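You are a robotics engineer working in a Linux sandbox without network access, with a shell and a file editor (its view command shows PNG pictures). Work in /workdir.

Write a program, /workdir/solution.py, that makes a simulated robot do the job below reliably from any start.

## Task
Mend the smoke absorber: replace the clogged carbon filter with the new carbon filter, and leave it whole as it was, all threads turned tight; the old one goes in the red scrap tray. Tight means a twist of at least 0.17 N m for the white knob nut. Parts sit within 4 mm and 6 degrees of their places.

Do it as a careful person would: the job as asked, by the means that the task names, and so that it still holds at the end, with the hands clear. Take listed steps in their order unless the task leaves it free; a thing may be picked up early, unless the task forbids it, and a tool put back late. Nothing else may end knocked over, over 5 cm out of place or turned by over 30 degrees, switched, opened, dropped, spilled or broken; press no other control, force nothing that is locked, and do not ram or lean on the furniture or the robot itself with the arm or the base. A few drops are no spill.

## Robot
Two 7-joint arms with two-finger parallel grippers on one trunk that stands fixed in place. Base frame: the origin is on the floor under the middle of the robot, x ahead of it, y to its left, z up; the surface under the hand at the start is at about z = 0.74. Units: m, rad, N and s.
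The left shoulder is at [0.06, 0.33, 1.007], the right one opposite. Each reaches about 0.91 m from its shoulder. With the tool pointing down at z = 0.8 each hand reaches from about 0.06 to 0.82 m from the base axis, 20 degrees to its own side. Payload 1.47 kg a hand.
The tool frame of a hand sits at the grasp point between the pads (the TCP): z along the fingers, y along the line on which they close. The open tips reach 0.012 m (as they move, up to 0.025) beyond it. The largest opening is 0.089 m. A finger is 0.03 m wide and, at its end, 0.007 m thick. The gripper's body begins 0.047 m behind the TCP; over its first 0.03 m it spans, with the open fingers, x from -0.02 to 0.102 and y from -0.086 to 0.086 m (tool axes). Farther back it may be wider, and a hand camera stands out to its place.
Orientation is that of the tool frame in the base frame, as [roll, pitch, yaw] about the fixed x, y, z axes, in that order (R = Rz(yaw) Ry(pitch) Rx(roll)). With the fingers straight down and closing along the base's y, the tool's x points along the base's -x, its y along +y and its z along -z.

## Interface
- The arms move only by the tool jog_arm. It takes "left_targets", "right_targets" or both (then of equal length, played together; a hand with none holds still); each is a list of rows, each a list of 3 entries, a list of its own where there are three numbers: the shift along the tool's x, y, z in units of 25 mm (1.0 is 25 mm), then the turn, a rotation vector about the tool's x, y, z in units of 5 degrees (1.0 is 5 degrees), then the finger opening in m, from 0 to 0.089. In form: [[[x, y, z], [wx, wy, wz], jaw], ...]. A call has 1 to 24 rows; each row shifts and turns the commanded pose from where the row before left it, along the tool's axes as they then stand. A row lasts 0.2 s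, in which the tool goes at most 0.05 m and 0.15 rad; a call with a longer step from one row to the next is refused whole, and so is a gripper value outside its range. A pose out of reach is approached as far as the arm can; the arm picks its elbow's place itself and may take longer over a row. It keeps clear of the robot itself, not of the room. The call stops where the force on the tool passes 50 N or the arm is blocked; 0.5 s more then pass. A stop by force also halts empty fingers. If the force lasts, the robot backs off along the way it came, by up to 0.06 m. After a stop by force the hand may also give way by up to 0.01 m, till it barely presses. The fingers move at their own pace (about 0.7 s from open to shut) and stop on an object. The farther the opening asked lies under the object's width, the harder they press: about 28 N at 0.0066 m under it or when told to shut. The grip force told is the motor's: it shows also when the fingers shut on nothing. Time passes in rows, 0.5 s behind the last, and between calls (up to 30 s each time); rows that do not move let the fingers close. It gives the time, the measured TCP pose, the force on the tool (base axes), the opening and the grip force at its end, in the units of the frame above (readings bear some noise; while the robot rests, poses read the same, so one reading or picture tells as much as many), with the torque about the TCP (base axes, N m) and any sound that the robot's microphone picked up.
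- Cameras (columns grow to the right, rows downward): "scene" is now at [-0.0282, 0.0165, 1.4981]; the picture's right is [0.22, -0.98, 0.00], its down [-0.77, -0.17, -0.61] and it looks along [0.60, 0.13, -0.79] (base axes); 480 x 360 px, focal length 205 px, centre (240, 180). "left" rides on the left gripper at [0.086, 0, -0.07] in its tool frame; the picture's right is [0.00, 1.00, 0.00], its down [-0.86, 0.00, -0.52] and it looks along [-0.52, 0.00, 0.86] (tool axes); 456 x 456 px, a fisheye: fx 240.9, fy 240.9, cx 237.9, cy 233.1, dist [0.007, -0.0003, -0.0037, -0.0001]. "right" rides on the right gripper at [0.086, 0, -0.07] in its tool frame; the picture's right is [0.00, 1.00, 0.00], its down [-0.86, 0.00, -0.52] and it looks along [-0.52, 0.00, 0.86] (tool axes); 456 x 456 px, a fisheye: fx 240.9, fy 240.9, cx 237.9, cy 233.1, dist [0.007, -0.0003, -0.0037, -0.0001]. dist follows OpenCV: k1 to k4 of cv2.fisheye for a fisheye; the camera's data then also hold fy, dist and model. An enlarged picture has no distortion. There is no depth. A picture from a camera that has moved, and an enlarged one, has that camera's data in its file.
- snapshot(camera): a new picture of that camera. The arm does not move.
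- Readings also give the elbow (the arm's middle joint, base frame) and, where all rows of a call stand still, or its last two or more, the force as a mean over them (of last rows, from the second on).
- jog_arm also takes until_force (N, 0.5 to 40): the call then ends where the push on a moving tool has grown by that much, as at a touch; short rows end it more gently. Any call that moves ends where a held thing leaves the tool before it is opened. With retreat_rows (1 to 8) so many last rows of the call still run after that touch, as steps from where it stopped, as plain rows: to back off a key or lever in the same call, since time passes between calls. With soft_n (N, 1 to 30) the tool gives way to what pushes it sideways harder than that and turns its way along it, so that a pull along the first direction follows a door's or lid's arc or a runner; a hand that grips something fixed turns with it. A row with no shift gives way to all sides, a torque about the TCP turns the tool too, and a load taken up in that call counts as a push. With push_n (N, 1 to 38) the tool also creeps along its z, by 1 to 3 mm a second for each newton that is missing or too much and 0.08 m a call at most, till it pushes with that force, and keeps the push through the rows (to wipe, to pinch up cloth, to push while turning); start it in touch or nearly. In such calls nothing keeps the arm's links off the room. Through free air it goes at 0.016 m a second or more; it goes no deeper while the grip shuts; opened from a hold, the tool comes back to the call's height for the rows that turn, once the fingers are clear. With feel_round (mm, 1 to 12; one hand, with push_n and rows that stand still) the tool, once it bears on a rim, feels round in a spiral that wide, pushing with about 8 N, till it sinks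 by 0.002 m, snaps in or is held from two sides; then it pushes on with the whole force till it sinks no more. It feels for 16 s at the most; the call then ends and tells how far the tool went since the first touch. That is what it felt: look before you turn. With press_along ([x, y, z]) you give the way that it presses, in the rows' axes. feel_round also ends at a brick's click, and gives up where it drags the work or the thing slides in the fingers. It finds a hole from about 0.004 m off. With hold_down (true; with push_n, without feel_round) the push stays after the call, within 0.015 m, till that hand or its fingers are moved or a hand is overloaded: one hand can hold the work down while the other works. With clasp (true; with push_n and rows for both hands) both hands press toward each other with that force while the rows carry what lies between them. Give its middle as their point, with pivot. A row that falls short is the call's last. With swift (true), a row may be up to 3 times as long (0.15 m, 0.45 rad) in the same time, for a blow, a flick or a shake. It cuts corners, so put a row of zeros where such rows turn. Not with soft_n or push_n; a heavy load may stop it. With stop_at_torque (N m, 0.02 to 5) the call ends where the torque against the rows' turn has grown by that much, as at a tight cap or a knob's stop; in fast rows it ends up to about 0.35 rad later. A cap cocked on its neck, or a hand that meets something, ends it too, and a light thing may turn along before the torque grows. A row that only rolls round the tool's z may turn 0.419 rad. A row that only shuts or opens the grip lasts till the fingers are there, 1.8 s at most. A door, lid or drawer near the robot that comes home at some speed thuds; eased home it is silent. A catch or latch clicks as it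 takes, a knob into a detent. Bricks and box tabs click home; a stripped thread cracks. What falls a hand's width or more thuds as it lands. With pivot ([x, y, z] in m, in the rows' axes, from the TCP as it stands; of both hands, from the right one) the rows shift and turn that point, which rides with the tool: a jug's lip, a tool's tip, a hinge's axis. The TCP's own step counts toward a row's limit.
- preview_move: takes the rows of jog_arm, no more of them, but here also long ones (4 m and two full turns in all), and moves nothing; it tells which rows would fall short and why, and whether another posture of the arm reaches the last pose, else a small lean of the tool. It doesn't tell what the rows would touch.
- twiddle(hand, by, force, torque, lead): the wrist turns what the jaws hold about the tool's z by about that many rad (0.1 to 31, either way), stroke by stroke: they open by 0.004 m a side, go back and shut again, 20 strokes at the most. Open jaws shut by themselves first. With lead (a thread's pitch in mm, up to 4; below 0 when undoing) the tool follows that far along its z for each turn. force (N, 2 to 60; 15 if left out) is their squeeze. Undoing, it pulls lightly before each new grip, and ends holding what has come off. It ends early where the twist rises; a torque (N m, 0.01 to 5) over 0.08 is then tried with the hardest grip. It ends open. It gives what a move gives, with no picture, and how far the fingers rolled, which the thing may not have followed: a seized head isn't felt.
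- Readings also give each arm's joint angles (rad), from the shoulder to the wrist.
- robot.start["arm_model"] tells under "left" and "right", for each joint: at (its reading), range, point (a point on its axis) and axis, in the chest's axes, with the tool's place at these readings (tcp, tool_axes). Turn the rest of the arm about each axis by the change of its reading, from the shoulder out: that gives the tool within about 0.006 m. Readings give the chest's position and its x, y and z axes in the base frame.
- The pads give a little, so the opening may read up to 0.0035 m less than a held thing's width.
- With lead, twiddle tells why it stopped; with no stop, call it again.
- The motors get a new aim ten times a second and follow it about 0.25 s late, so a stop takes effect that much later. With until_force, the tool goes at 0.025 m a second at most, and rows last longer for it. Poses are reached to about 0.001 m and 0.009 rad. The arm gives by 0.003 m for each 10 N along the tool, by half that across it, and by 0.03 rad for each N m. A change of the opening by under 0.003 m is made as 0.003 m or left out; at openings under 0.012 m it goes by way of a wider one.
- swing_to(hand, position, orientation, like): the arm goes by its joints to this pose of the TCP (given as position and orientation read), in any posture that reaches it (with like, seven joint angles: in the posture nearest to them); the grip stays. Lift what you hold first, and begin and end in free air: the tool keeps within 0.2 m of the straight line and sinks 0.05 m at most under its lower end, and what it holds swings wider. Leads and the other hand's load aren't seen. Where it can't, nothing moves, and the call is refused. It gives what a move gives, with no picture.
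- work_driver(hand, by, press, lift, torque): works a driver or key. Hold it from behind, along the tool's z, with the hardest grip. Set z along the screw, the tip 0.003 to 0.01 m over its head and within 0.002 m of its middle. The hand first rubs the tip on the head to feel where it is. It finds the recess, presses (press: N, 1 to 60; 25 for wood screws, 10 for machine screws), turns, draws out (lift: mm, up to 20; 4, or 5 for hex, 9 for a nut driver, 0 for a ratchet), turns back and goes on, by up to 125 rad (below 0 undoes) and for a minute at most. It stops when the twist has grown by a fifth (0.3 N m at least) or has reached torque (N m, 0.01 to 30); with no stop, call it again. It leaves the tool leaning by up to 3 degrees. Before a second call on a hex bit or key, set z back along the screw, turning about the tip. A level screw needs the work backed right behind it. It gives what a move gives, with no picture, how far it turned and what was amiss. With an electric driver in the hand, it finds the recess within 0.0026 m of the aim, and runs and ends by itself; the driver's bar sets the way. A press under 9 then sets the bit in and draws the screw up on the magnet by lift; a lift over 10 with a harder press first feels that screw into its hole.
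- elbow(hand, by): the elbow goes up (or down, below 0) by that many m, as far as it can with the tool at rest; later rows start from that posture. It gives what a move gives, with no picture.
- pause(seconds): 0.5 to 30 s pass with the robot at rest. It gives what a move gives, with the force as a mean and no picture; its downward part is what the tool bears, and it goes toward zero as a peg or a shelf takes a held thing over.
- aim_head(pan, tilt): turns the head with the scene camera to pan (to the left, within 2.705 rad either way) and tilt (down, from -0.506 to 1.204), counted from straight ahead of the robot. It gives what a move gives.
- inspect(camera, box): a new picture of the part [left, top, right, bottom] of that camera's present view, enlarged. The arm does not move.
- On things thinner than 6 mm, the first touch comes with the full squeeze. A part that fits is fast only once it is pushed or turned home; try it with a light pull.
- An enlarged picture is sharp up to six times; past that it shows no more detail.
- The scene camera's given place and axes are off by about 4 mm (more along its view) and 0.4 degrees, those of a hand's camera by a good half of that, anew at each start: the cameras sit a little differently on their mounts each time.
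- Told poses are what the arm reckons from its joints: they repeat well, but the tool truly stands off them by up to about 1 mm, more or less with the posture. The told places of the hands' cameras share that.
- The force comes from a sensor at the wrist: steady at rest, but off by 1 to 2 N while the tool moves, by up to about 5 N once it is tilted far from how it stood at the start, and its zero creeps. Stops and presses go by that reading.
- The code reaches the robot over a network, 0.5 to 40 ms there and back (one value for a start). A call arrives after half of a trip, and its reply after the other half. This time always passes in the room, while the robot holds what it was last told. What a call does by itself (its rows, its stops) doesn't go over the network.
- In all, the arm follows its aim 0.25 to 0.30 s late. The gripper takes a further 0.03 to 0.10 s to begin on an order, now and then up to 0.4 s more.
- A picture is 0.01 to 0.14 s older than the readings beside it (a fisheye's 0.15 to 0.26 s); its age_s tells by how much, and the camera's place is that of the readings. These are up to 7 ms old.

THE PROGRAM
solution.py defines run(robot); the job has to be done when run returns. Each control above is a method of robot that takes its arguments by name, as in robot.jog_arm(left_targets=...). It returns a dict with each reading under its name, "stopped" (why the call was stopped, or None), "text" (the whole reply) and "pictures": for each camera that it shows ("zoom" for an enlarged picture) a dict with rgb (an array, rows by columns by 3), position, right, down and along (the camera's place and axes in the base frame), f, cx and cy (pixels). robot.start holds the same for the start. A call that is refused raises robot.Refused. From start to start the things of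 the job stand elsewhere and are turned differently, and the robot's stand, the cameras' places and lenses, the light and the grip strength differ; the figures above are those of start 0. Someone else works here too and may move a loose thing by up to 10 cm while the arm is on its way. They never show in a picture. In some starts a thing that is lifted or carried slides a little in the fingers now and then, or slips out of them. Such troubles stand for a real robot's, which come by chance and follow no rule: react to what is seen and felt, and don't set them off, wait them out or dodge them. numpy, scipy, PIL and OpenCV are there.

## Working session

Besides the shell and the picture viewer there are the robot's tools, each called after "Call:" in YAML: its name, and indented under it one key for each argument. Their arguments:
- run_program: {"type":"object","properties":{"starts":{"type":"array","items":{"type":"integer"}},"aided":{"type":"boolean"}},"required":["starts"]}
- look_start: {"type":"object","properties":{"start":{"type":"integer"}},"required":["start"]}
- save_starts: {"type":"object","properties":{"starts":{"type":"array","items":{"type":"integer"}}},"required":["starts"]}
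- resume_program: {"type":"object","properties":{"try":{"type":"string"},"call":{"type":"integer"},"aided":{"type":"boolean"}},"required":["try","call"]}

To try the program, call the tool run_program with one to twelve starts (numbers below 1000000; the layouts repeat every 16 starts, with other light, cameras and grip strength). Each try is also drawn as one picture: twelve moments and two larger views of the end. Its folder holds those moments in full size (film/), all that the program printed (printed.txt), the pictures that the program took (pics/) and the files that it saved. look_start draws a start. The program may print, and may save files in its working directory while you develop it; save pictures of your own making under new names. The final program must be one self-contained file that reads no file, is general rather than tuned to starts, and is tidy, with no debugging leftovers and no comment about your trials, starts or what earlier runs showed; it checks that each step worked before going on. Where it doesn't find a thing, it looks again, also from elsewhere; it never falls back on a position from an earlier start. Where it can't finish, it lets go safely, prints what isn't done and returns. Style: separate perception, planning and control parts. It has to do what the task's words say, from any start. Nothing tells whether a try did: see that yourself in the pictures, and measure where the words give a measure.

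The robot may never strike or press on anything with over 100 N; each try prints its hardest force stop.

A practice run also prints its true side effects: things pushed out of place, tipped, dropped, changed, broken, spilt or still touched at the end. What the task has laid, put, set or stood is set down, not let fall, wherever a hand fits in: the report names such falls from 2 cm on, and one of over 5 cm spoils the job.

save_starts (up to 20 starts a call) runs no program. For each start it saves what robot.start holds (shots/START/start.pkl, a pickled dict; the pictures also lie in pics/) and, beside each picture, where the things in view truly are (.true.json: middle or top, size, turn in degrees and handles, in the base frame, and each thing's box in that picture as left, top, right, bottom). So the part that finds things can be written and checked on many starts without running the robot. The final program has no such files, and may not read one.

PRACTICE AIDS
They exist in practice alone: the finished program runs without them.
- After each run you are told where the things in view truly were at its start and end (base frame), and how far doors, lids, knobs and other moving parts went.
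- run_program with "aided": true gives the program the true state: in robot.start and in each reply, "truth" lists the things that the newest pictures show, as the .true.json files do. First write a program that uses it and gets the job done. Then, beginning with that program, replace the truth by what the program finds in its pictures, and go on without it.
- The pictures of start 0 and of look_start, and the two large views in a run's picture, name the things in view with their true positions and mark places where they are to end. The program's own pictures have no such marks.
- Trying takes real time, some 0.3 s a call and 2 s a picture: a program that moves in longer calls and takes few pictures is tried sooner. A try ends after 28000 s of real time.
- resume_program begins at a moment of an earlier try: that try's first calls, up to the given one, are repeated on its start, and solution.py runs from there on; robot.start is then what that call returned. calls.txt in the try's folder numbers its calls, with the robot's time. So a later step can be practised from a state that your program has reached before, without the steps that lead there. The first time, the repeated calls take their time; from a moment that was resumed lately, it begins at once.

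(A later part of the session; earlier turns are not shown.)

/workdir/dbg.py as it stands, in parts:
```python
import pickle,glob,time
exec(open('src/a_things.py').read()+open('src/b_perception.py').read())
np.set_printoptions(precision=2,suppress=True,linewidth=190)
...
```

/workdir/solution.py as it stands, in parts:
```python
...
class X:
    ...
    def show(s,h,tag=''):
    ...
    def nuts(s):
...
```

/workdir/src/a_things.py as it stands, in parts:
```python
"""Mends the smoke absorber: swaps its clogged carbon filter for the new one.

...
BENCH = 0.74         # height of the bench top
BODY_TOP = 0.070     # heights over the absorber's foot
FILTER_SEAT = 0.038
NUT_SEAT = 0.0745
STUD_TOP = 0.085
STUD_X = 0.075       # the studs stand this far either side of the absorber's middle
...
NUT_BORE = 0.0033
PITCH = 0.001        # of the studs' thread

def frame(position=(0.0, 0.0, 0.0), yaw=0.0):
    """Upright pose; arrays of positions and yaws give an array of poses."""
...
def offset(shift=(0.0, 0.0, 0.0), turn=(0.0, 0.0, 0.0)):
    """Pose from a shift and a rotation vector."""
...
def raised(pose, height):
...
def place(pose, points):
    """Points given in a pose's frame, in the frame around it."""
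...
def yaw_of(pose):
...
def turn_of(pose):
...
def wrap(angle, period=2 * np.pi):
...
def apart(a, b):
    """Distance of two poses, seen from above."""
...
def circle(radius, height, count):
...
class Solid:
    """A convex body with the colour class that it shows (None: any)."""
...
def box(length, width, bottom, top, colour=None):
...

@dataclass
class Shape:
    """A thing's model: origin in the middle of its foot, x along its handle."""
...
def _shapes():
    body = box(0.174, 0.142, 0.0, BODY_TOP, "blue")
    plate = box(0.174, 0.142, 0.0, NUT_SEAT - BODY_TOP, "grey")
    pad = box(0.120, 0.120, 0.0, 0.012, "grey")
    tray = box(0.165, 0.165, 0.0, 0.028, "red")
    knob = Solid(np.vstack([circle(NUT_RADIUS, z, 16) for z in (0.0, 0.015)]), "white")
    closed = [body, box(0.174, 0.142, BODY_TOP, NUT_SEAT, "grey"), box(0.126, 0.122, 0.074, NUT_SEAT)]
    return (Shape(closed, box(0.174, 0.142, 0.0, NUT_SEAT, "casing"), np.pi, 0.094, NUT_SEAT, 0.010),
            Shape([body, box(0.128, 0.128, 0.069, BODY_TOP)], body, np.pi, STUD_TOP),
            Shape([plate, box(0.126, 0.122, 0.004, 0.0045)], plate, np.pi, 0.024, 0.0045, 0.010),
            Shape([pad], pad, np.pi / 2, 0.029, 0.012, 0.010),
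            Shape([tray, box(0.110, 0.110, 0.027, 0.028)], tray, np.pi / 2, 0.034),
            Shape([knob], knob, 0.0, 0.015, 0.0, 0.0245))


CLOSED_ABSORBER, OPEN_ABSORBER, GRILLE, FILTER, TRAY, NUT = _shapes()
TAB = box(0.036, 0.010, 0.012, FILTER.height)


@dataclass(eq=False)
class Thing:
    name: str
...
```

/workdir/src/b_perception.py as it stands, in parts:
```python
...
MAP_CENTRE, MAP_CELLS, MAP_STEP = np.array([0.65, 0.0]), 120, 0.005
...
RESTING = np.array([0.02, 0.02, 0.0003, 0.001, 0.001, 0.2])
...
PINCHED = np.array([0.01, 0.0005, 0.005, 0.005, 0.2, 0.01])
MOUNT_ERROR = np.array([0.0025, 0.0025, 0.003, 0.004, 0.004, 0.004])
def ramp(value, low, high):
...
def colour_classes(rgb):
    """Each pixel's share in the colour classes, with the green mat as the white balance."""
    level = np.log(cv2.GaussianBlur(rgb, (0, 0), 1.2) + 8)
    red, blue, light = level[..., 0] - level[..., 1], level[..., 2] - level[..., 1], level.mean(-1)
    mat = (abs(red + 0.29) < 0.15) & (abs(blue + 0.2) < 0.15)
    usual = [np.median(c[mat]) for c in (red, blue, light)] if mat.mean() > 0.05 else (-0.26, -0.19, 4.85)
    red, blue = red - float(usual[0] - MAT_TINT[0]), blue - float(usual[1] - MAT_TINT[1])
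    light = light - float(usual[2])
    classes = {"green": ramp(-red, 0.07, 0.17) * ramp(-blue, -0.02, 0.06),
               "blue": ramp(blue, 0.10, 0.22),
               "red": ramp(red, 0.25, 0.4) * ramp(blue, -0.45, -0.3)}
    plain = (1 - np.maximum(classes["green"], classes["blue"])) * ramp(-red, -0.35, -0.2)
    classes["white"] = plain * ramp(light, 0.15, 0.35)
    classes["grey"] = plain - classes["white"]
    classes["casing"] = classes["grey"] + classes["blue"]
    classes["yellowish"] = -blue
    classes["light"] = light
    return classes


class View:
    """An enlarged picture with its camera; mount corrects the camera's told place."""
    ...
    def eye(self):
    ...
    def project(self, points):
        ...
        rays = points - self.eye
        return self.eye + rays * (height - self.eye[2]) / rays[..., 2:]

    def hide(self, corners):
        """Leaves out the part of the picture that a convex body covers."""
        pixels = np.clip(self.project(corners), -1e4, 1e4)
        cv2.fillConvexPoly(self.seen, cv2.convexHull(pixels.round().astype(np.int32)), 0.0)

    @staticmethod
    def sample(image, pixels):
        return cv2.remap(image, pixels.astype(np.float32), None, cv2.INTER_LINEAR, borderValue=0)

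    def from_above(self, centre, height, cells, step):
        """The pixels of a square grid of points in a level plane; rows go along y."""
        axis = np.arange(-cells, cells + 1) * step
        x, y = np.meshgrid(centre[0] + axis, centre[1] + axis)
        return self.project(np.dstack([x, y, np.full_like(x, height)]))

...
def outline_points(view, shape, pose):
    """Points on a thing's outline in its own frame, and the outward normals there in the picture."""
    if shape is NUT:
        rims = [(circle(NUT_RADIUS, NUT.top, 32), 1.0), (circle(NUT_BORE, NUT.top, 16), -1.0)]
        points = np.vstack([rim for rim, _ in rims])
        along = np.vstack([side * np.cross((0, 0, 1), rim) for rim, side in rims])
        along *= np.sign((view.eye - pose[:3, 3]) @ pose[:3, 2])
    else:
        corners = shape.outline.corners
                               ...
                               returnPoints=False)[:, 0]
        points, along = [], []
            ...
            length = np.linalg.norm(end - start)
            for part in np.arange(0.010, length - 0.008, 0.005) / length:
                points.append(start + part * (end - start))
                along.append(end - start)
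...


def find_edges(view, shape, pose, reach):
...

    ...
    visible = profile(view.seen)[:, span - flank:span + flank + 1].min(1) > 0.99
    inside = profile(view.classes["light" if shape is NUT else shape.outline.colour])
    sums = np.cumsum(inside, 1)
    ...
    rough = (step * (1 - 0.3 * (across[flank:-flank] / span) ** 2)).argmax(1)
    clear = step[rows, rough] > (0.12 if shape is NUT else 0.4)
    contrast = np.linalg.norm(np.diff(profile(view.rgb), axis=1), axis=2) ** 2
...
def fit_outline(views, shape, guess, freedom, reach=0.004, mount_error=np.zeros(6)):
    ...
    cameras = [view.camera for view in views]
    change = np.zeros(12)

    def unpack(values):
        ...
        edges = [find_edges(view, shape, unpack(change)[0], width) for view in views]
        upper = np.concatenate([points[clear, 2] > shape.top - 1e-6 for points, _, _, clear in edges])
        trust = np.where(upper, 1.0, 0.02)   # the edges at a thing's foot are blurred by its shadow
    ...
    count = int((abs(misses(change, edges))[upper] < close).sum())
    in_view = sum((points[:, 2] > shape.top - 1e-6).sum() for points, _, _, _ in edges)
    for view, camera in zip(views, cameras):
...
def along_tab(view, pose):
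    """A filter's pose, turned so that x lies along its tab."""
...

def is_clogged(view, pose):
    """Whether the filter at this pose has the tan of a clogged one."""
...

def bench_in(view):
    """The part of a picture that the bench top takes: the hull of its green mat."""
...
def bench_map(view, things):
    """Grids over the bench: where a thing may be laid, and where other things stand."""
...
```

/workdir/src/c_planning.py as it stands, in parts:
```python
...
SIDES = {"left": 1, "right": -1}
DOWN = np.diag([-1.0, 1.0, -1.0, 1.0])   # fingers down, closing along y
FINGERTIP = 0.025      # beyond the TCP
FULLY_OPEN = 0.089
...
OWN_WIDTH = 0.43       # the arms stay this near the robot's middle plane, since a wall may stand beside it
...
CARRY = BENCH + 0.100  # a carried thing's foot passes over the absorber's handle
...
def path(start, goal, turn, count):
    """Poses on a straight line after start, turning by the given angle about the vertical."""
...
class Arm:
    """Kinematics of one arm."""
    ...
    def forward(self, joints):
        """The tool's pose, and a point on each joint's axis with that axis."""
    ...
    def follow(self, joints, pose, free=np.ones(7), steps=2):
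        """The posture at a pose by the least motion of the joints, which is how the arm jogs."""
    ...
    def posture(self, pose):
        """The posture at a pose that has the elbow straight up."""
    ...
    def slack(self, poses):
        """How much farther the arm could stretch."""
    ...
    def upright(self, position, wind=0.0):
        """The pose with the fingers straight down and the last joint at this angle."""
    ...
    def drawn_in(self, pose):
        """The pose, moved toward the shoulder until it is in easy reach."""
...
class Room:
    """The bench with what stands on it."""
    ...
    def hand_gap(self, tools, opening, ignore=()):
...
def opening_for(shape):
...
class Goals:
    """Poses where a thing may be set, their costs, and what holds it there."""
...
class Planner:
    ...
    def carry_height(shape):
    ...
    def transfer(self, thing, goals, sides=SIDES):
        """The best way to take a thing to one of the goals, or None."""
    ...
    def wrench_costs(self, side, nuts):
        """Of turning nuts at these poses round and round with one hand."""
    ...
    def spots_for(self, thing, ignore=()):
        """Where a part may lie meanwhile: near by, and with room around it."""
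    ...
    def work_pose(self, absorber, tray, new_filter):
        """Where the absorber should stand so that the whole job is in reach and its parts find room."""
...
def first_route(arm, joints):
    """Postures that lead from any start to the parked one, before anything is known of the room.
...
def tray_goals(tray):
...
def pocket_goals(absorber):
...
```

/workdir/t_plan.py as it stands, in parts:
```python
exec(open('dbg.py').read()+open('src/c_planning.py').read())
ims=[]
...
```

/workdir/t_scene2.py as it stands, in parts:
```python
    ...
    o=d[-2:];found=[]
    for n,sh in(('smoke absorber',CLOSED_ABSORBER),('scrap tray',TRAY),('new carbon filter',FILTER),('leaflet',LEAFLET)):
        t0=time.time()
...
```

View /workdir/v.png

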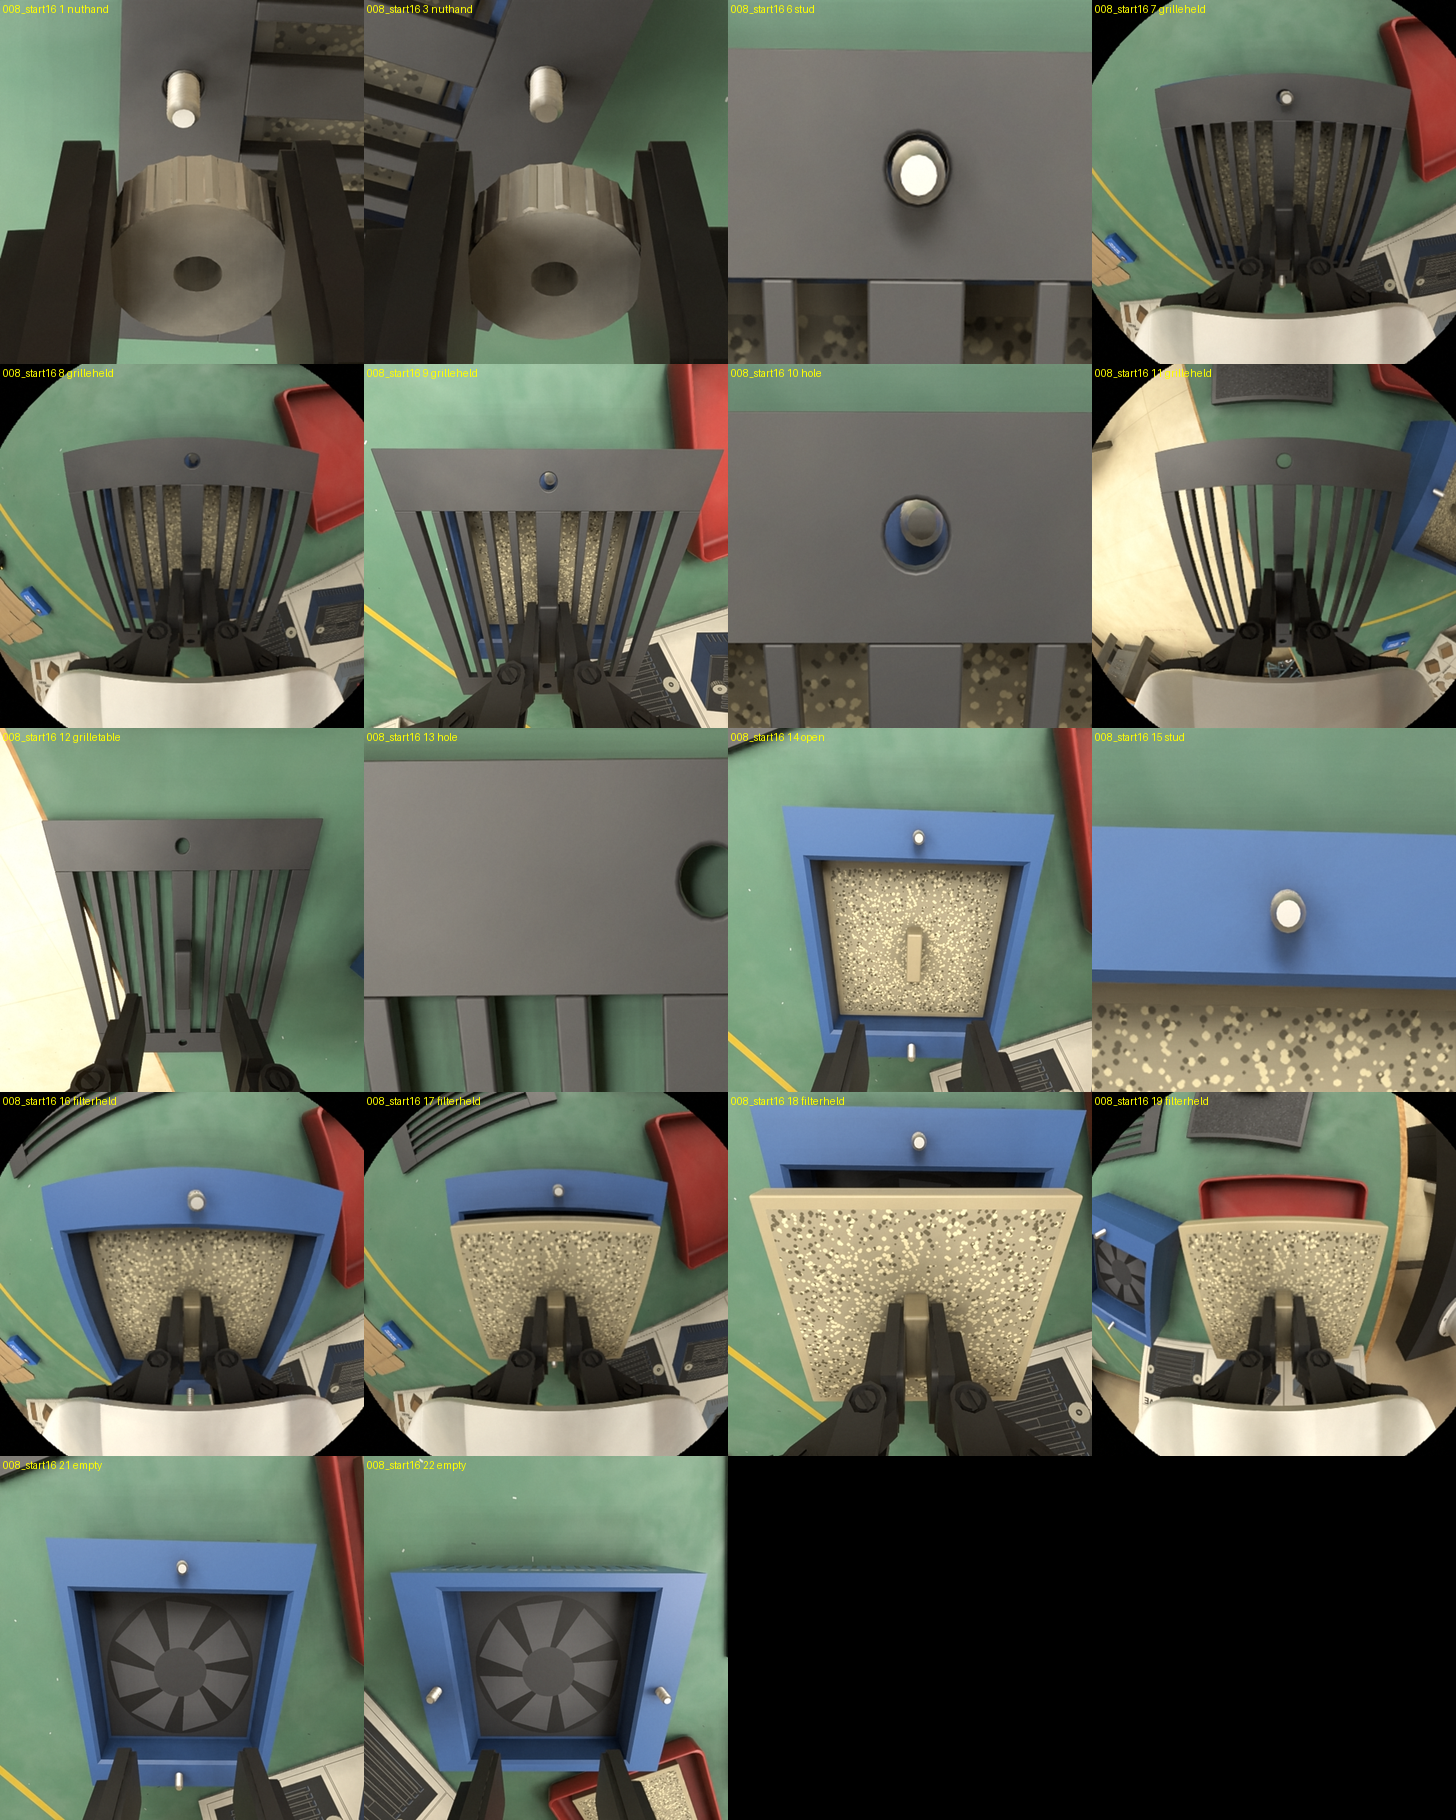

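```bash
cd /workdir; python - <<'E'
s=open('src/a_things.py').read()
s=s.replace('''    pad = box(0.120, 0.120, 0.0, 0.012, "grey")
''','''    fresh, clogged = (box(0.120, 0.120, 0.0, 0.012, colour) for colour in ("grey", "tan"))
''').replace('''            Shape([pad], pad, np.pi / 2, 0.029, 0.012, 0.010),
''','''            Shape([fresh], fresh, np.pi / 2, 0.029, 0.012, 0.010),
            Shape([clogged], clogged, np.pi / 2, 0.029, 0.012, 0.010),
''').replace('''            Shape([knob], knob, 0.0, 0.015, 0.0, 0.0245))''','''            Shape([knob], knob, 0.0, 0.015, 0.0, 0.0245),
            Shape([pin], pin, 0.0, STUD_TOP - NUT_SEAT))''').replace('''    closed = [''','''    pin = Solid(np.vstack([circle(radius, z, 24) for radius, z in ((0.003, 0), (0.003, 0.009), (0.0021, 0.0105))]))
    closed = [''').replace("FILTER, TRAY, NUT =","FILTER, CLOGGED_FILTER, TRAY, NUT, STUD =")
s=s.replace('''TAB = box(0.036, 0.010, 0.012, FILTER.height)\n''','').replace("PITCH = 0.001 ","NUT_TRAVEL = 0.007   # from the seat up to the studs' plain ends\nPITCH = 0.001 ")
open('src/a_things.py','w').write(s)
s=open('src/b_perception.py').read()
s=s.replace('''    classes["yellowish"] = -blue\n''','''    classes["tan"] = plain * ramp(-blue, 0.06, 0.14)\n''')
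a=s.index('def is_clogged'); b=s.index('def bench_in')
s=s[:a]+'''def share_of_colour(view, shape, pose):
    """How much of a filter's top face, at this pose, has its colour."""
    x, y = np.meshgrid(np.linspace(-0.04, 0.04, 17), np.linspace(-0.04, 0.04, 17))
    pixels = view.project(place(pose, np.dstack([x, y, np.full_like(x, shape.top)])))
    tan = np.median(view.sample(view.classes["tan"], pixels)[view.sample(view.seen, pixels) > 0.99])
    return tan if shape is CLOGGED_FILTER else 1 - tan


'''+s[b:]
s=s.replace('''            for part in np.arange(0.010, length - 0.008, 0.005) / length:
''','''            spacing, ends = (0.0007, 0.0003) if shape is STUD else (0.005, 0.009)
            for part in np.arange(ends, length - 0.9 * ends, spacing) / length:
''').replace('''"light" if shape is NUT else''','''"light" if shape in (NUT, STUD) else''').replace("(0.12 if shape is NUT else 0.4)","(0.12 if shape in (NUT, STUD) else 0.4)")
s=s.replace("points[clear, 2] > shape.top - 1e-6","points[clear, 2] > 0.2 * shape.top if shape is STUD else points[clear, 2] > shape.top - 1e-6").replace("(points[:, 2] > shape.top - 1e-6).sum()","(points[:, 2] > (0.2 * shape.top if shape is STUD else shape.top - 1e-6)).sum()")
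s=s.replace('''        upper = np.concatenate([points[clear, 2] > 0.2 * shape.top if shape is STUD else points[clear, 2] > shape.top - 1e-6 for points, _, _, clear in edges])''','''        upper = np.concatenate([points[clear, 2] > foot for points, _, _, clear in edges])''').replace("(points[:, 2] > (0.2 * shape.top if shape is STUD else shape.top - 1e-6)).sum()","(points[:, 2] > foot).sum()").replace('''    change = np.zeros(12)
''','''    foot = shape.top * (0.2 if shape is STUD else 0.999)
    change = np.zeros(12)
''')
open('src/b_perception.py','w').write(s)
s=open('src/a_things.py').read()
s=s.replace("@dataclass\nclass Shape","@dataclass(eq=False)\nclass Shape")
open('src/a_things.py','w').write(s)
s=open('src/c_planning.py').read()
s=s.replace('''    @staticmethod
    def _look_up''','''    def note(self, thing, pose):
        """Records a thing's new pose; what sits in it goes along."""
        for other in self.things:
            if other.holder is thing:
                other.pose = pose @ np.linalg.inv(thing.pose) @ other.pose
        thing.pose = pose

    @staticmethod
    def _look_up''')
open('src/c_planning.py','w').write(s)
E
cat > src/d_control.py <<'E'


# ======================================================================================
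# Control
# ======================================================================================

SHUT = 0.0             # the hardest grip
LIGHT_GRIP = 0.021     # on a nut: the pads slip before its thread is strained
TOUCH = 3.0            # N
STROKE = 5.4           # of the wrist, when turning a nut


class Trouble(Exception):
    """A step went wrong."""


class Rig:
    """The robot's controls with their latest readings."""

    def __init__(self, robot):
        self.robot, self.readings = robot, robot.start

    def call(self, control, **arguments):
        """Runs a control; tells why it was stopped, or None."""
        try:
            self.readings = getattr(self.robot, control)(**arguments)
        except self.robot.Refused as refusal:
            raise Trouble(f"{control} was refused: {refusal}") from refusal
        return self.readings["stopped"]

    def enlarge(self, camera, corners):
        return self.robot.inspect(camera=camera, box=[int(value) for value in corners])["pictures"]["zoom"]

    def scene_picture(self, pan, points):
        """An enlarged picture of the points from the head."""
        self.call("aim_head", pan=pan, tilt=0.88)
        self.call("pause", seconds=0.5)
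        whole = View(self.robot.snapshot(camera="scene")["pictures"]["scene"])
        pixels = np.clip(whole.project(np.asarray(points)), 0, np.array(whole.seen.shape[::-1]) - 1)
        return self.enlarge("scene", [*pixels.min(0), *pixels.max(0)])


class Hand:
    """One arm with its gripper and camera."""

    def __init__(self, rig, side):
        self.rig, self.side = rig, side
        self.arm = Arm(side, rig.readings)
        self.lens = rig.readings["pictures"][side]
        self.camera = np.linalg.inv(self.pose) @ View(self.lens).camera
        self.mount = None      # correction of the camera's told place, once it is measured
        self.jaw = FULLY_OPEN
        self.load = None       # the thing held
        self.hold = None       # its pose in the tool frame

    def _reading(self, name):
        return np.array(self.rig.readings[f"{self.side}_{name}"])

    @property
    def pose(self):
        return offset(self._reading("position"), Rotation.from_euler("xyz", self._reading("orientation")).as_rotvec())

    @property
    def joints(self):
        return self._reading("joint angles")

    @property
    def gap(self):
        return float(self._reading("finger_gap"))

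    @property
    def lift(self):
        """The upward force on the tool."""
        return self._reading("force")[2]

    @property
    def twist(self):
        """The torque on the tool against tightening."""
        return self._reading("ft_torque")[2]

    # ---- moving ----

    def _jog(self, steps, **options):
        """Runs steps given as poses relative to the tool; tells why they were stopped, or None."""
        rows = [[(step[:3, 3] / 0.025).tolist(), (np.degrees(turn_of(step)) / 5).tolist(), self.jaw] for step in steps]
        for first in range(0, len(rows), 24):
            if stopped := self.rig.call("jog_arm", **{f"{self.side}_targets": rows[first:first + 24]}, **options):
                return stopped
        return None

    def _trace(self, poses, **options):
        return self._jog(np.linalg.inv(np.concatenate([self.pose[None], poses[:-1]])) @ poses, **options)

    def _line(self, goal, turn, step):
        start = self.pose
        turn = wrap(yaw_of(goal) - yaw_of(start)) if turn is None else turn
        angle = abs(turn) + np.linalg.norm(turn_of(np.linalg.inv(frame(yaw=turn) @ start) @ goal))
        return path(start, goal, turn, 1 + int(max(np.linalg.norm(goal[:3, 3] - start[:3, 3]) / step, angle / 0.12)))

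    def rest(self):
        self._jog([np.eye(4)])

    def glide(self, goal, turn=None, step=0.025):
        """Goes straight to a pose. Where the elbow would stray, it is first set upright."""
        poses = self._line(goal, turn, step)
        while len(poses):
            joints, count = self.joints, 0
            for pose in poses:
                joints = self.arm.follow(joints, pose)
                if count and (self.arm.width(joints) > OWN_WIDTH or abs(joints[2]) > 1.2):
                    break
                count += 1
            if stopped := self._trace(poses[:count]):
                raise Trouble(f"the {self.side} arm was stopped: {stopped}")
            poses = poses[count:]
            if len(poses):
                self.swing([self.arm.posture(self.pose)])

    def settle(self, goal):
        """Goes to a pose near by as exactly as the arm can."""
        for _ in range(3):
            miss = np.linalg.inv(self.pose) @ goal
            if np.linalg.norm(miss[:3, 3]) < 0.0003 and np.linalg.norm(turn_of(miss)) < 0.004:
                return
            self.glide(goal)

    def feel(self, rise, force=TOUCH):
        """Goes straight up or down, slowly at the last; tells whether it met something."""
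        slow = min(abs(rise), 0.012)
        heights = np.concatenate([np.linspace(0, abs(rise) - slow, 2 + int((abs(rise) - slow) / 0.005))[1:],
                                  abs(rise) - np.linspace(slow, 0, 2 + int(slow / 0.0021))[1:]])
        poses = np.array([raised(self.pose, np.sign(rise) * height) for height in heights if height > 0])
        return self._trace(poses, until_force=force) is not None

    def swing(self, postures):
        """Goes through postures by the joints, in legs short enough to keep to the planned way."""
        for joints in postures:
            change = abs(joints - self.joints)
            legs = 1 + int(max(change[:6].max() / 1.0, change[6] / 2.9))
            for leg in np.linspace(self.joints, joints, legs + 1)[1:]:
                pose = self.arm.forward(leg)[0]
                stopped = self.rig.call("swing_to", hand=self.side, position=pose[:3, 3].tolist(), like=leg.tolist(),
                                        orientation=Rotation.from_matrix(pose[:3, :3]).as_euler("xyz").tolist())
                if stopped:
                    raise Trouble(f"the {self.side} arm was stopped: {stopped}")

    def roll(self, angle, rise=0.0, row=0.4, **options):
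        """Turns about the tool's axis, clockwise from above; tells why it was stopped, or None."""
        count = 1 + int(abs(angle) / row)
        return self._jog([offset((0, 0, -rise / count), (0, 0, angle / count))] * count, **options)

    def wind_up(self, direction):
        """Rolls back as far as a whole stroke needs; direction 1 is for tightening."""
        self.roll(self.arm.sign * self.joints[6] - direction * STROKE / 2)

    # ---- gripping ----

    def set_jaw(self, opening):
        if opening != self.jaw:
            self.jaw = opening
            self.rest()

    def grips(self, shape):
        return abs(self.gap - shape.grip) < 0.004

    def let_go(self):
        shape, self.load = self.load.shape, None
        self.set_jaw(opening_for(shape))

    def pulls_free(self):
        """Tries the held nut with a light pull, and goes back if its thread holds it."""
        height = self.pose[2, 3]
        self._jog([frame((0, 0, -0.0025))])
        free = self.pose[2, 3] - height > 0.0012 and self.lift > -2.0
        if not free:
            self._jog([frame((0, 0, 0.0025))])
        return free

    # ---- looking ----

    def picture(self, points):
        """An enlarged picture that holds the points, taken once the hand has come to rest."""
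        self.rest()
        camera = self.pose @ self.camera
        local = (np.asarray(points) - camera[:3, 3]) @ camera[:3, :3]
        slopes = np.clip(local[:, :2] / np.maximum(local[:, 2:], 1e-3), -1.4, 1.4)
        corners = np.array(list(product(*zip(slopes.min(0), slopes.max(0)))))
        lengths = np.linalg.norm(corners, axis=1, keepdims=True) + 1e-9
        pixels = [self.lens["cx"], self.lens["cy"]] + self.lens["f"] * np.arctan(lengths) * corners / lengths
        inner = [pixels[:2, 0].max(), pixels[::2, 1].max(), pixels[2:, 0].min(), pixels[1::2, 1].min()]
        return self.rig.enlarge(self.side, np.clip(inner, 0, len(self.lens["rgb"]) - 1))

    def view(self, picture, hide_load=True):
        """The picture just taken, without what the hand itself covers."""
        view = View(picture, np.eye(4) if self.mount is None else self.mount)
        inner = self.gap / 2
        for side in (-1, 1):
            for width, outer, back, front in ((0.016, inner + 0.010, 0.0, FINGERTIP),
                                              (0.017, inner + 0.020, -0.025, 0.0),
                                              (0.02, inner + 0.035, -0.06, -0.025)):
                corners = list(product((-width, width), (side * inner, side * outer), (back, front)))
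                view.hide(place(self.pose, corners))
        view.hide(place(self.pose, list(product((-0.04, 0.04), (-0.06, 0.06), (-0.08, -0.05)))))
        if self.load and hide_load:
            view.hide(place(self.pose @ self.hold, self.load.shape.outline.corners * (1.02, 1.02, 1.0)))
        return view
E
cat > src/e_job.py <<'E'


# ======================================================================================
# The job
# ======================================================================================

LOOSE = 0.13    # someone else may move a loose thing nearly this far
TRIES = 5


def around(pose, radius, height):
    return place(frame(pose[:3, 3]), circle(radius, height, 12))


class Job:
    def __init__(self, robot):
        self.rig = Rig(robot)
        self.hands = {side: Hand(self.rig, side) for side in SIDES}
        self.absorber = Thing("smoke absorber", CLOSED_ABSORBER)
        self.tray = Thing("scrap tray", TRAY)
        self.new_filter = Thing("new filter", FILTER)
        self.old_filter = Thing("clogged filter", CLOGGED_FILTER, holder=self.absorber)
        self.grille = Thing("grille", GRILLE, holder=self.absorber)
        self.nuts = [Thing(f"{which} nut", NUT, holder=self.absorber) for which in ("first", "second")]
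        self.things = [self.absorber, self.tray, self.new_filter, self.old_filter, self.grille, *self.nuts]
        self.room = self.planner = self.scene = self.home = None
        self.scene_error = None   # of the head's camera, as a shift over the bench

    # ---- getting about ----

    def travel(self, hand, pose):
        """Brings an empty hand to a pose, with the other one out of the way."""
        for other in self.hands.values():
            if other is not hand:
                self.park(other)
        self._go(hand, pose)

    def _go(self, hand, pose):
        miss = np.linalg.inv(hand.pose) @ pose
        if np.linalg.norm(miss[:3, 3]) > 0.004 or np.linalg.norm(turn_of(miss)) > 0.03:
            route = self.planner.route(hand.arm, hand.joints, pose, hand.jaw)
            if route is None:
                raise Trouble(f"no clear way for the {hand.side} hand")
            hand.swing(route)

    def park(self, hand):
        self._go(hand, hand.arm.parked)

    def look_from(self, hand, pose, shape):
        """Goes to where a thing under this pose of the tool is in good view."""
        height = pose[2, 3] + (0.036 if shape is NUT else 0.06)
        pose = hand.arm.drawn_in(raised(pose, max(height, CARRY + FINGERTIP + 0.01) - pose[2, 3]))
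        hand.set_jaw(min(hand.jaw, opening_for(shape)) if self.room.hand_gap(pose, FULLY_OPEN) < 0.015 else hand.jaw)
        self.travel(hand, pose)
        if shape is NUT:
            hand.set_jaw(0.05)
        elif self.room.hand_gap(pose, FULLY_OPEN) >= 0.015:
            hand.set_jaw(FULLY_OPEN)

    # ---- finding things ----

    def survey(self):
        """Finds the things on the bench, and the room between them, with the head's camera."""
        for pan, side in ((0.0, 0.42), (0.25, 0.6), (-0.25, 0.6)):
            self.scene = self.rig.scene_picture(pan, list(product((0.25, 1.0), (-side, side), (BENCH,))))
            if not (missing := self.read_scene()):
                return
        raise Trouble(f"the {missing[0].name} is not to be seen")

    def read_scene(self):
        """Takes things' places from the last picture of the head; gives those that it does not show."""
        view = View(self.scene)
        if self.scene_error is not None:
            view.camera = frame(self.scene_error) @ view.camera
        loose = [thing for thing in self.things if thing.holder is None]
        missing = []
        for thing in loose:
            known = thing.pose is not None
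            guess = frame((*thing.pose[:2, 3], BENCH), yaw_of(thing.pose)) if known else frame((*MAP_CENTRE, BENCH))
            score, pose = search(view, thing.shape, guess, 0.25 if known else 0.45, 3)[0]
            if score < 0.62:
                missing.append(thing)
            elif not known or apart(pose, thing.pose) > 0.003:
                if thing.shape.symmetry == np.pi / 2 and thing is not self.tray:
                    pose = along_tab(view, fit_outline([view], thing.shape, pose, RESTING).pose)
                self.room.note(thing, pose) if known else setattr(thing, "pose", pose)
        if not missing:
            self.room = Room(*bench_map(view, loose), self.room.centre if self.room else self.absorber.pose[:2, 3],
                             self.things)
            self.planner = Planner({side: hand.arm for side, hand in self.hands.items()}, self.room)
        return missing

    def sight(self, hand, thing, radius, picture=None):
        """Looks for a resting thing within radius of its known place; tells whether it is there."""
        shape = thing.shape
        picture = picture or hand.picture(around(thing.pose, shape.radius + radius / 1.5, shape.top))
        view = hand.view(picture)
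        score, pose = search(view, shape, thing.pose, radius, 1 if radius < 0.05 else 3)[0]
        fit = fit_outline([view], shape, pose, RESTING * (1, 1, 1, 1, 1, shape is not NUT), 0.004 if shape is not NUT else 0.002)
        if score < 0.55 or fit.support < 0.45 or fit.count < 12:
            return False
        pose = frame((*fit.pose[:2, 3], thing.pose[2, 3]), yaw_of(fit.pose))
        if shape in (FILTER, CLOGGED_FILTER):
            pose = along_tab(view, pose)
        self.room.note(thing, pose)
        if thing is self.absorber and self.old_filter.holder is thing and self.grille.holder is None and not hand.load:
            self.old_filter.pose = along_tab(view, self.old_filter.pose)
        return True

    def locate(self, hand, thing, grasp):
        """Measures a thing's pose from over its grasp; tells whether it was about where it was thought to be."""
        self.calibrate(hand)
        seen = thing if thing.holder is None or thing.shape is NUT else thing.holder
        expected = thing.pose
        self.look_from(hand, thing.pose @ grasp, thing.shape)
        if not (self.sight(hand, seen, 0.012 if seen.shape is NUT else 0.025) or self.find_again(hand, seen)):
            raise Trouble(f"the {thing.name} is not to be found")
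        return apart(thing.pose, expected) < 0.015 and abs(wrap(yaw_of(thing.pose) - yaw_of(expected), np.pi)) < 0.2

    def find_again(self, hand, thing):
        thing = thing.holder or thing
        self.look_from(hand, hand.arm.upright((*thing.pose[:2, 3], BENCH + 0.13)), thing.shape)
        if self.sight(hand, thing, LOOSE):
            return True
        for other in self.hands.values():
            self.park(other)
        self.survey()
        return True

    def calibrate(self, hand):
        """Measures the mount of a hand's camera, from three sides of the absorber."""
        if hand.mount is not None:
            return
        absorber, views = self.absorber, []
        surveyed = absorber.pose
        for wind in (0.0, 2.1, -2.1):
            self.look_from(hand, hand.arm.upright((*absorber.pose[:2, 3], BENCH + 0.13), wind), absorber.shape)
            picture = hand.picture(around(absorber.pose, absorber.shape.radius + 0.017, absorber.shape.top))
            views.append(hand.view(picture))
            if not self.sight(hand, absorber, 0.025, picture):
                self.find_again(hand, absorber)
                raise Trouble("the absorber was not at its place")
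        fit = fit_outline(views, absorber.shape, absorber.pose, RESTING, 0.009, MOUNT_ERROR)
        if fit.support < 0.6:
            raise Trouble("the views of the absorber do not agree")
        hand.mount = fit.mount
        measured = frame((*fit.pose[:2, 3], BENCH), yaw_of(fit.pose))
        if self.scene_error is None:
            self.scene_error = (measured - surveyed)[:3, 3] * (apart(measured, surveyed) < 0.02)
            self.read_scene()
        self.room.note(absorber, measured)

    # ---- handling things ----

    def pick(self, thing, goals, sides=SIDES):
        """Takes a thing up with a grasp that suits one of its goals; gives the hand and the plan."""
        looked_with = None
        for _ in range(TRIES):
            plan = self.planner.transfer(thing, goals(), [looked_with] if looked_with else sides)
            if plan is None and not looked_with:
                raise Trouble(f"no way to move the {thing.name}")
            if plan and looked_with:
                break
            looked_with = plan.side if plan and self.locate(self.hands[plan.side], thing, plan.grasp) else None
        else:
            raise Trouble(f"the {thing.name} does not stay in place")
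        hand, target = self.hands[plan.side], thing.pose @ plan.grasp
        over = raised(target, thing.shape.height - thing.shape.shoulder + 0.006)
        if abs(hand.arm.turn(hand.pose, over)) > 0.3:
            self.look_from(hand, target, thing.shape)
        hand.set_jaw(opening_for(thing.shape))
        hand.glide(raised(over, max(hand.pose[2, 3] - over[2, 3] - 0.02, 0)))
        if thing.holder is None or thing is self.grille:
            hand.glide(over)
        hand.settle(raised(over, hand.pose[2, 3] - over[2, 3]))
        if hand.feel(target[2, 3] - hand.pose[2, 3]):
            raise Trouble(f"the fingers met something over the {thing.name}")
        hand.set_jaw(SHUT)
        if not hand.grips(thing.shape):
            raise Trouble(f"the fingers missed the {thing.name}")
        hand.load, hand.hold = thing, np.linalg.inv(plan.grasp)
        self.lift(hand)
        return hand, plan

    def lift(self, hand):
        thing = hand.load
        rise = self.planner.carry_height(thing.shape) - (hand.pose @ hand.hold)[2, 3]
        caught = hand.feel(rise, 20.0 if thing is self.absorber else 6.0)
        thing.holder = None
        if thing is self.grille:
            self.absorber.shape = OPEN_ABSORBER
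        if caught or not hand.grips(thing.shape):
            raise Trouble(f"the {thing.name} did not come up")

    def carry(self, hand, goal, aside=0.0):
        """Takes the held thing to over the goal, or with the camera trailing to that far short of it."""
        over = raised(goal, self.planner.carry_height(hand.load.shape) - goal[2, 3]) @ np.linalg.inv(hand.hold)
        if aside:
            over = hand.arm.drawn_in(frame(-aside * frame(yaw=yaw_of(over))[:3, 0]) @ over)
        hand.glide(over, hand.arm.turn(hand.pose, over), 0.02)
        if not hand.grips(hand.load.shape):
            raise Trouble(f"the {hand.load.name} slipped out")

    def check_hold(self, hand, picture):
        """Measures how the thing sits in the fingers."""
        shape = hand.load.shape
        fit = fit_outline([hand.view(picture, False)], shape, hand.pose @ hand.hold, PINCHED, 0.008 if shape is not NUT else 0.003)
        return fit

    def set_down(self, hand, goal, holder):
        """Lowers the held thing to the goal by touch, and lets go once it is borne there."""
        thing, target = hand.load, goal @ np.linalg.inv(hand.hold)
        hand.settle(raised(target, hand.pose[2, 3] - target[2, 3]))
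        touched = hand.feel(target[2, 3] - hand.pose[2, 3] - 0.006, 10.0 if thing is self.absorber else TOUCH)
        if not touched or abs(hand.pose[2, 3] - target[2, 3]) > 0.005:
            raise Trouble(f"the {thing.name} did not come down at its place")
        hand.let_go()
        self.room.note(thing, goal)
        thing.holder = holder
        if thing is self.grille and holder:
            self.absorber.shape = CLOSED_ABSORBER
        self.withdraw(hand)

    def withdraw(self, hand):
        hand.glide(raised(hand.pose, max(CARRY + FINGERTIP + 0.01 - hand.pose[2, 3], 0.0)))

    def move(self, thing, goals):
        """Takes a thing to one of its goals."""
        hand, plan = self.pick(thing, goals)
        holder, goal = goals().holder, plan.goal
        if thing is not self.absorber:
            self.carry(hand, goal, 0.045 if holder else 0.0)
            points = place(hand.pose @ hand.hold, thing.shape.outline.corners * 1.1)
            if holder:
                points = np.vstack([points, place(holder.pose, holder.shape.outline.corners * 1.1)])
            picture = hand.picture(points)
            self.check_hold(hand, picture)
            if holder:
                relative = np.linalg.inv(holder.pose) @ goal
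                self.sight(hand, holder, 0.025, picture)
                goal = holder.pose @ relative
        self.carry(hand, goal)
        self.set_down(hand, goal, holder)

    # ---- nuts ----

    def stud(self, nut, height=NUT_SEAT):
        return self.absorber.pose @ frame(((2 * self.nuts.index(nut) - 1) * STUD_X, 0, height))

    def wrench(self, nut):
        """The hand that suits turning this nut."""
        costs = {side: self.planner.wrench_costs(side, self.stud(nut)[None])[0] for side in SIDES}
        side = min(costs, key=costs.get)
        if not np.isfinite(costs[side]):
            raise Trouble(f"the {nut.name} is out of reach")
        return self.hands[side]

    def reach_for_nut(self, nut, direction):
        """Brings the open fingers around a nut on its stud, wound up for a stroke."""
        for _ in range(TRIES):
            hand = self.wrench(nut)
            grasp = np.linalg.inv(nut.pose) @ hand.arm.upright(nut.pose[:3, 3] + (0, 0, 0.0025 + FINGERTIP))
            if self.locate(hand, nut, grasp):
                break
        else:
            raise Trouble(f"the {nut.name} does not stay in place")
        hand.jaw = opening_for(NUT)
        hand.wind_up(direction)
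        target = frame((nut.pose @ grasp)[:3, 3], yaw_of(hand.pose) + np.pi) @ DOWN
        hand.settle(raised(target, NUT.height + 0.004))
        if hand.feel(target[2, 3] - hand.pose[2, 3]):
            raise Trouble(f"the fingers met something over the {nut.name}")
        hand.settle(target)
        return hand

    def unscrew(self, nut):
        hand = self.reach_for_nut(nut, -1)
        for stroke in range(16):
            hand.set_jaw(SHUT if stroke == 0 else LIGHT_GRIP)
            if not hand.grips(NUT):
                raise Trouble(f"the fingers missed the {nut.name}")
            rise = min(PITCH * STROKE / (2 * np.pi), NUT_SEAT + NUT_TRAVEL + BENCH - nut.pose[2, 3])
            if hand.roll(-STROKE, rise):
                raise Trouble(f"the {nut.name} does not turn")
            nut.pose = raised(nut.pose, rise)
            if nut.pose[2, 3] > BENCH + NUT_SEAT + NUT_TRAVEL - 0.0005 and hand.pulls_free():
                break
            hand.set_jaw(opening_for(NUT))
            hand.roll(STROKE)
        else:
            raise Trouble(f"the {nut.name} does not come off")
        hand.set_jaw(SHUT)
        plan = self.nut_spot(nut, hand)
        hand.load, hand.hold = nut, np.linalg.inv(plan.grasp)
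        self.lift(hand)
        hand.roll(-hand.arm.turn(hand.pose, nut.pose @ plan.grasp))
        self.carry(hand, plan.goal)
        self.check_hold(hand, hand.picture(around(hand.pose @ hand.hold, 0.02, 0.01)))
        self.set_down(hand, plan.goal, None)

    def nut_spot(self, nut, hand):
        """Plans where a nut is to lie, leaving room for the grille."""
        kept = self.planner.transfer(self.grille, self.planner.spots_for(self.grille))
        if kept:
            self.things.append(Thing("room for the grille", GRILLE, kept.goal))
        plan = self.planner.transfer(nut, self.planner.spots_for(nut), [hand.side])
        if kept:
            self.things.pop()
        if plan is None:
            raise Trouble(f"no room for the {nut.name}")
        return plan

    def screw_on(self, nut):
        def goals():
            return Goals(self.stud(nut, NUT_SEAT + NUT_TRAVEL) @ frame(yaw=yaw_of(nut.pose) - yaw_of(self.absorber.pose))[None], np.zeros(1), self.absorber)

        hand, plan = self.pick(nut, goals, [self.wrench(nut).side])
        self.carry(hand, plan.goal)
        hand.wind_up(1)
        stud = self.stud(nut)
        picture = hand.picture(np.vstack([around(stud, 0.012, 0.0), around(hand.pose @ hand.hold, 0.016, NUT.top)]))
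        self.check_hold(hand, picture)
        fit = fit_outline([hand.view(picture)], STUD, stud, RESTING * (1, 1, 1, 1, 1, 0), 0.003)
        target = frame((*fit.pose[:2, 3], plan.goal[2, 3]), yaw_of(hand.pose @ hand.hold)) @ np.linalg.inv(hand.hold)
        hand.settle(raised(target, 0.009))
        touched = hand.feel(-0.012)
        if not touched or abs(hand.pose[2, 3] - target[2, 3]) > 0.002:
            raise Trouble(f"the {nut.name} did not go onto its stud")
        lowest = BENCH + NUT_SEAT + 0.002 + FINGERTIP
        hand._jog([frame((0, 0, 0.001))])
        for stroke in range(14):
            hand.set_jaw(LIGHT_GRIP)
            sink = np.clip(hand.pose[2, 3] - lowest, 0, PITCH * STROKE / (2 * np.pi))
            seated = hand.roll(STROKE, -sink, stop_at_torque=0.17) or hand.twist > 0.08
            if stroke == 0 and hand.pulls_free():
                raise Trouble(f"the {nut.name} did not take its thread")
            hand.load, nut.holder = None, self.absorber
            hand.set_jaw(opening_for(NUT))
            hand.wind_up(1)
            if seated and self.tighten(hand):
                break
        else:
            raise Trouble(f"the {nut.name} does not get tight")
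        nut.pose = frame((*hand.pose[:2, 3], BENCH + NUT_SEAT))
        self.withdraw(hand)

    def tighten(self, hand):
        idle = hand.twist
        hand.set_jaw(SHUT)
        for _ in range(4):
            hand.roll(0.2, row=0.0126, stop_at_torque=max(0.25 - (hand.twist - idle), 0.03))
            hand.rest()
            if not 0.04 < hand.twist - idle < 0.24:
                break
        tight = hand.twist - idle >= 0.24
        hand.set_jaw(opening_for(NUT))
        if not tight:
            hand.wind_up(1)
        return tight

    # ---- the steps ----

    def get_ready(self):
        for hand in self.hands.values():
            hand.swing(first_route(hand.arm, hand.joints))
        self.survey()
        self.old_filter.pose = raised(self.absorber.pose, FILTER_SEAT)
        self.grille.pose = raised(self.absorber.pose, BODY_TOP)
        for nut in self.nuts:
            nut.pose = self.stud(nut)

    def bring_within_reach(self):
        nearest = max(self.hands.values(), key=lambda hand: hand.arm.slack(self.grille.pose @ DOWN))
        self.calibrate(nearest)
        self.home = self.absorber.pose
        pose = self.planner.work_pose(self.absorber, self.tray, self.new_filter)
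        if pose is None:
            raise Trouble("no place on the bench puts the absorber in reach")
        if not np.allclose(pose, self.absorber.pose):
            self.move(self.absorber, lambda: Goals(pose[None], np.zeros(1)))

    def put_back(self):
        if apart(self.home, self.absorber.pose) > 0.01 or abs(wrap(yaw_of(self.home) - yaw_of(self.absorber.pose))) > 0.1:
            self.move(self.absorber, lambda: Goals(self.home[None], np.zeros(1)))

    def do(self):
        self.get_ready()
        self.bring_within_reach()
        for nut in self.nuts:
            self.unscrew(nut)
        self.move(self.grille, lambda: self.planner.spots_for(self.grille))
        self.move(self.old_filter, lambda: tray_goals(self.tray))
        self.move(self.new_filter, lambda: pocket_goals(self.absorber))
        self.move(self.grille, lambda: Goals(raised(self.absorber.pose, BODY_TOP)[None], np.zeros(1), self.absorber))
        for nut in self.nuts:
            self.screw_on(nut)
        self.put_back()
        for hand in self.hands.values():
            self.park(hand)


def run(robot):
    try:
        Job(robot).do()
    except Trouble as trouble:
        print("Not done:", trouble)
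E
cat > src/z_debug.py <<'E'


# ---- development hooks (not part of the final program) ----
import pickle, time, traceback, zlib
np.set_printoptions(precision=2, suppress=True, linewidth=200)
_f = open('log.txt', 'a')
D = dict(job=None, truth=[], n=0, pics=[], width=0, t0=time.time())
def log(*a):
    _f.write(' '.join(map(str, a)) + '\n'); _f.flush()
TRUE = {'smoke absorber': 'smoke absorber', 'scrap tray': 'scrap tray', 'new filter': 'new carbon filter',
        'clogged filter': 'clogged carbon filter', 'grille': 'absorber grille', 'first nut': 'white knob nut', 'second nut': 'white knob nut'}
def true_of(name, near):
    c = [t for t in D['truth'] if t['name'] == TRUE.get(name) and 'centre' in t]
    return min(c, key=lambda t: np.linalg.norm(np.array(t['centre']) - near[:3, 3])) if c else None
def versus(thing, pose):
    t = true_of(thing.name, pose)
    if not t: return ''
    mid = place(pose, [[0, 0, thing.shape.height / 2]])[0]
    return f"err{(np.array(t['centre'])[:2] - mid[:2]) * 1e3} dz{(t['foot_top_z'][0] - pose[2, 3]) * 1e3:.1f} yaw{np.degrees(wrap(np.radians(t['yaw']) - yaw_of(pose), np.pi)):.0f} tilt{t['tilt']}"
_call = Rig.call
def call(self, control, **a):
    D['n'] += 1
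    stopped = _call(self, control, **a); r = self.readings; D['truth'] = r.get('truth', D['truth'])
    side = a.get('hand') or ('left' if 'left_targets' in a else 'right')
    h = D['job'].hands[side]; rows = a.get(side + '_targets', [])
    extra = [l[:150] for l in r['text'].split('\n') if l and not l.startswith(('left_', 'right_', 'chest', 'head', 'time_s', 'stopped in', 'left joints allow', 'right joints allow', 'stops so far'))]
    opts = {k: v for k, v in a.items() if k in ('until_force', 'stop_at_torque', 'push_n', 'feel_round')}
    like = f" dq{abs(np.array(a['like']) - h.joints).max():.2f}" if 'like' in a else ''
    log(f"  {D['n']} {r['time_s']} {control[:5]} {side[0]} n{len(rows)}{opts or ''}{like} p{h.pose[:3, 3] * 1e3} q3/7 {h.joints[[2, 6]]} w{h.arm.width(h.joints):.3f} F{np.array(r[side + '_force'])} T{h.twist} gap{h.gap * 1e3:.1f}",
        ('HELD ' + versus(h.load, h.pose @ h.hold)) if h.load else '', (stopped or '')[:110], extra or '')
    return stopped
Rig.call = call
_enlarge = Rig.enlarge
def enlarge(self, camera, corners):
    D['n'] += 1
    z = self.robot.inspect(camera=camera, box=[int(v) for v in corners]); D['truth'] = z.get('truth', D['truth']); pic = z['pictures']['zoom']
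    j = D['job']; h = j.hands.get(camera)
    D['pics'].append(dict(n=D['n'], camera=camera, pic=pic, truth=z.get('truth'), who=[f.name for f in traceback.extract_stack()[-6:-1] if f.name != 'wrapped'],
                          things={t.name: t.pose for t in j.things}, tool=h and h.pose, mount=h and h.mount, gap=h and h.gap, hold=h and h.hold, load=h and h.load and h.load.name))
    log('  picture', len(D['pics']) - 1, camera)
    return pic
Rig.enlarge = enlarge
_fit = fit_outline
def fit_outline(views, shape, guess, *a):
    f = _fit(views, shape, guess, *a); d = np.linalg.inv(guess) @ f.pose
    log(f"    fit {[k for k, v in globals().items() if v is shape][0]} sup{f.support:.2f} n{f.count} d{d[:3, 3] * 1e3}{np.degrees(turn_of(d))}", f"mount{f.mount[:3, 3] * 1e3}{np.degrees(turn_of(f.mount))}" if len(views) > 1 else '')
    return f
_search = search
def search(view, shape, guess, radius, *a):
    r = _search(view, shape, guess, radius, *a)
    log(f"    search {[k for k, v in globals().items() if v is shape][0]} r{radius} {np.array([s for s, _ in r])} d{(r[0][1] - guess)[:2, 3] * 1e3}")
    return r
def trace(name):
    fn = getattr(Job, name)
    def wrapped(self, *a, **k):
        names = [x.name if isinstance(x, Thing) else x.side for x in a if isinstance(x, (Thing, Hand))]
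        if name != 'sight': log(name.upper(), *names)
        try:
            r = fn(self, *a, **k)
        except Trouble as t:
            if not hasattr(t, 'logged'): t.logged = True; log('TROUBLE in', name, t)
            raise
        if name == 'sight': log('SIGHT', *names, r, versus(a[1], a[1].pose))
        return r
    setattr(Job, name, wrapped)
for _n, _v in list(vars(Job).items()):
    if callable(_v) and not _n.startswith('_') and _n not in ('stud', 'wrench', 'travel', 'park', 'look_from', 'withdraw', 'do'): trace(_n)
_init = Job.__init__
def init(self, robot):
    D['job'] = self; _init(self, robot)
Job.__init__ = init
_run = run
def run(robot):
    try:
        _run(robot)
    except Exception:
        log(traceback.format_exc()); print(traceback.format_exc()[-400:])
    finally:
        log('END real', round(time.time() - D['t0']))
        pickle.dump(D['pics'], open('shots.pkl', 'wb'))
E
cat > build.sh <<'E'
#!/bin/sh
cd /workdir
cat src/a_things.py src/b_perception.py src/c_planning.py src/d_control.py src/e_job.py > solution.py
[ "$1" = dev ] && cat src/z_debug.py >> solution.py
python -c "import solution" && rm -f log.txt && wc -l solution.py
E
chmod +x build.sh; ./build.sh dev; python -m pyflakes solution.py 2>/dev/null | head
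```

```text
1533 solution.py
```

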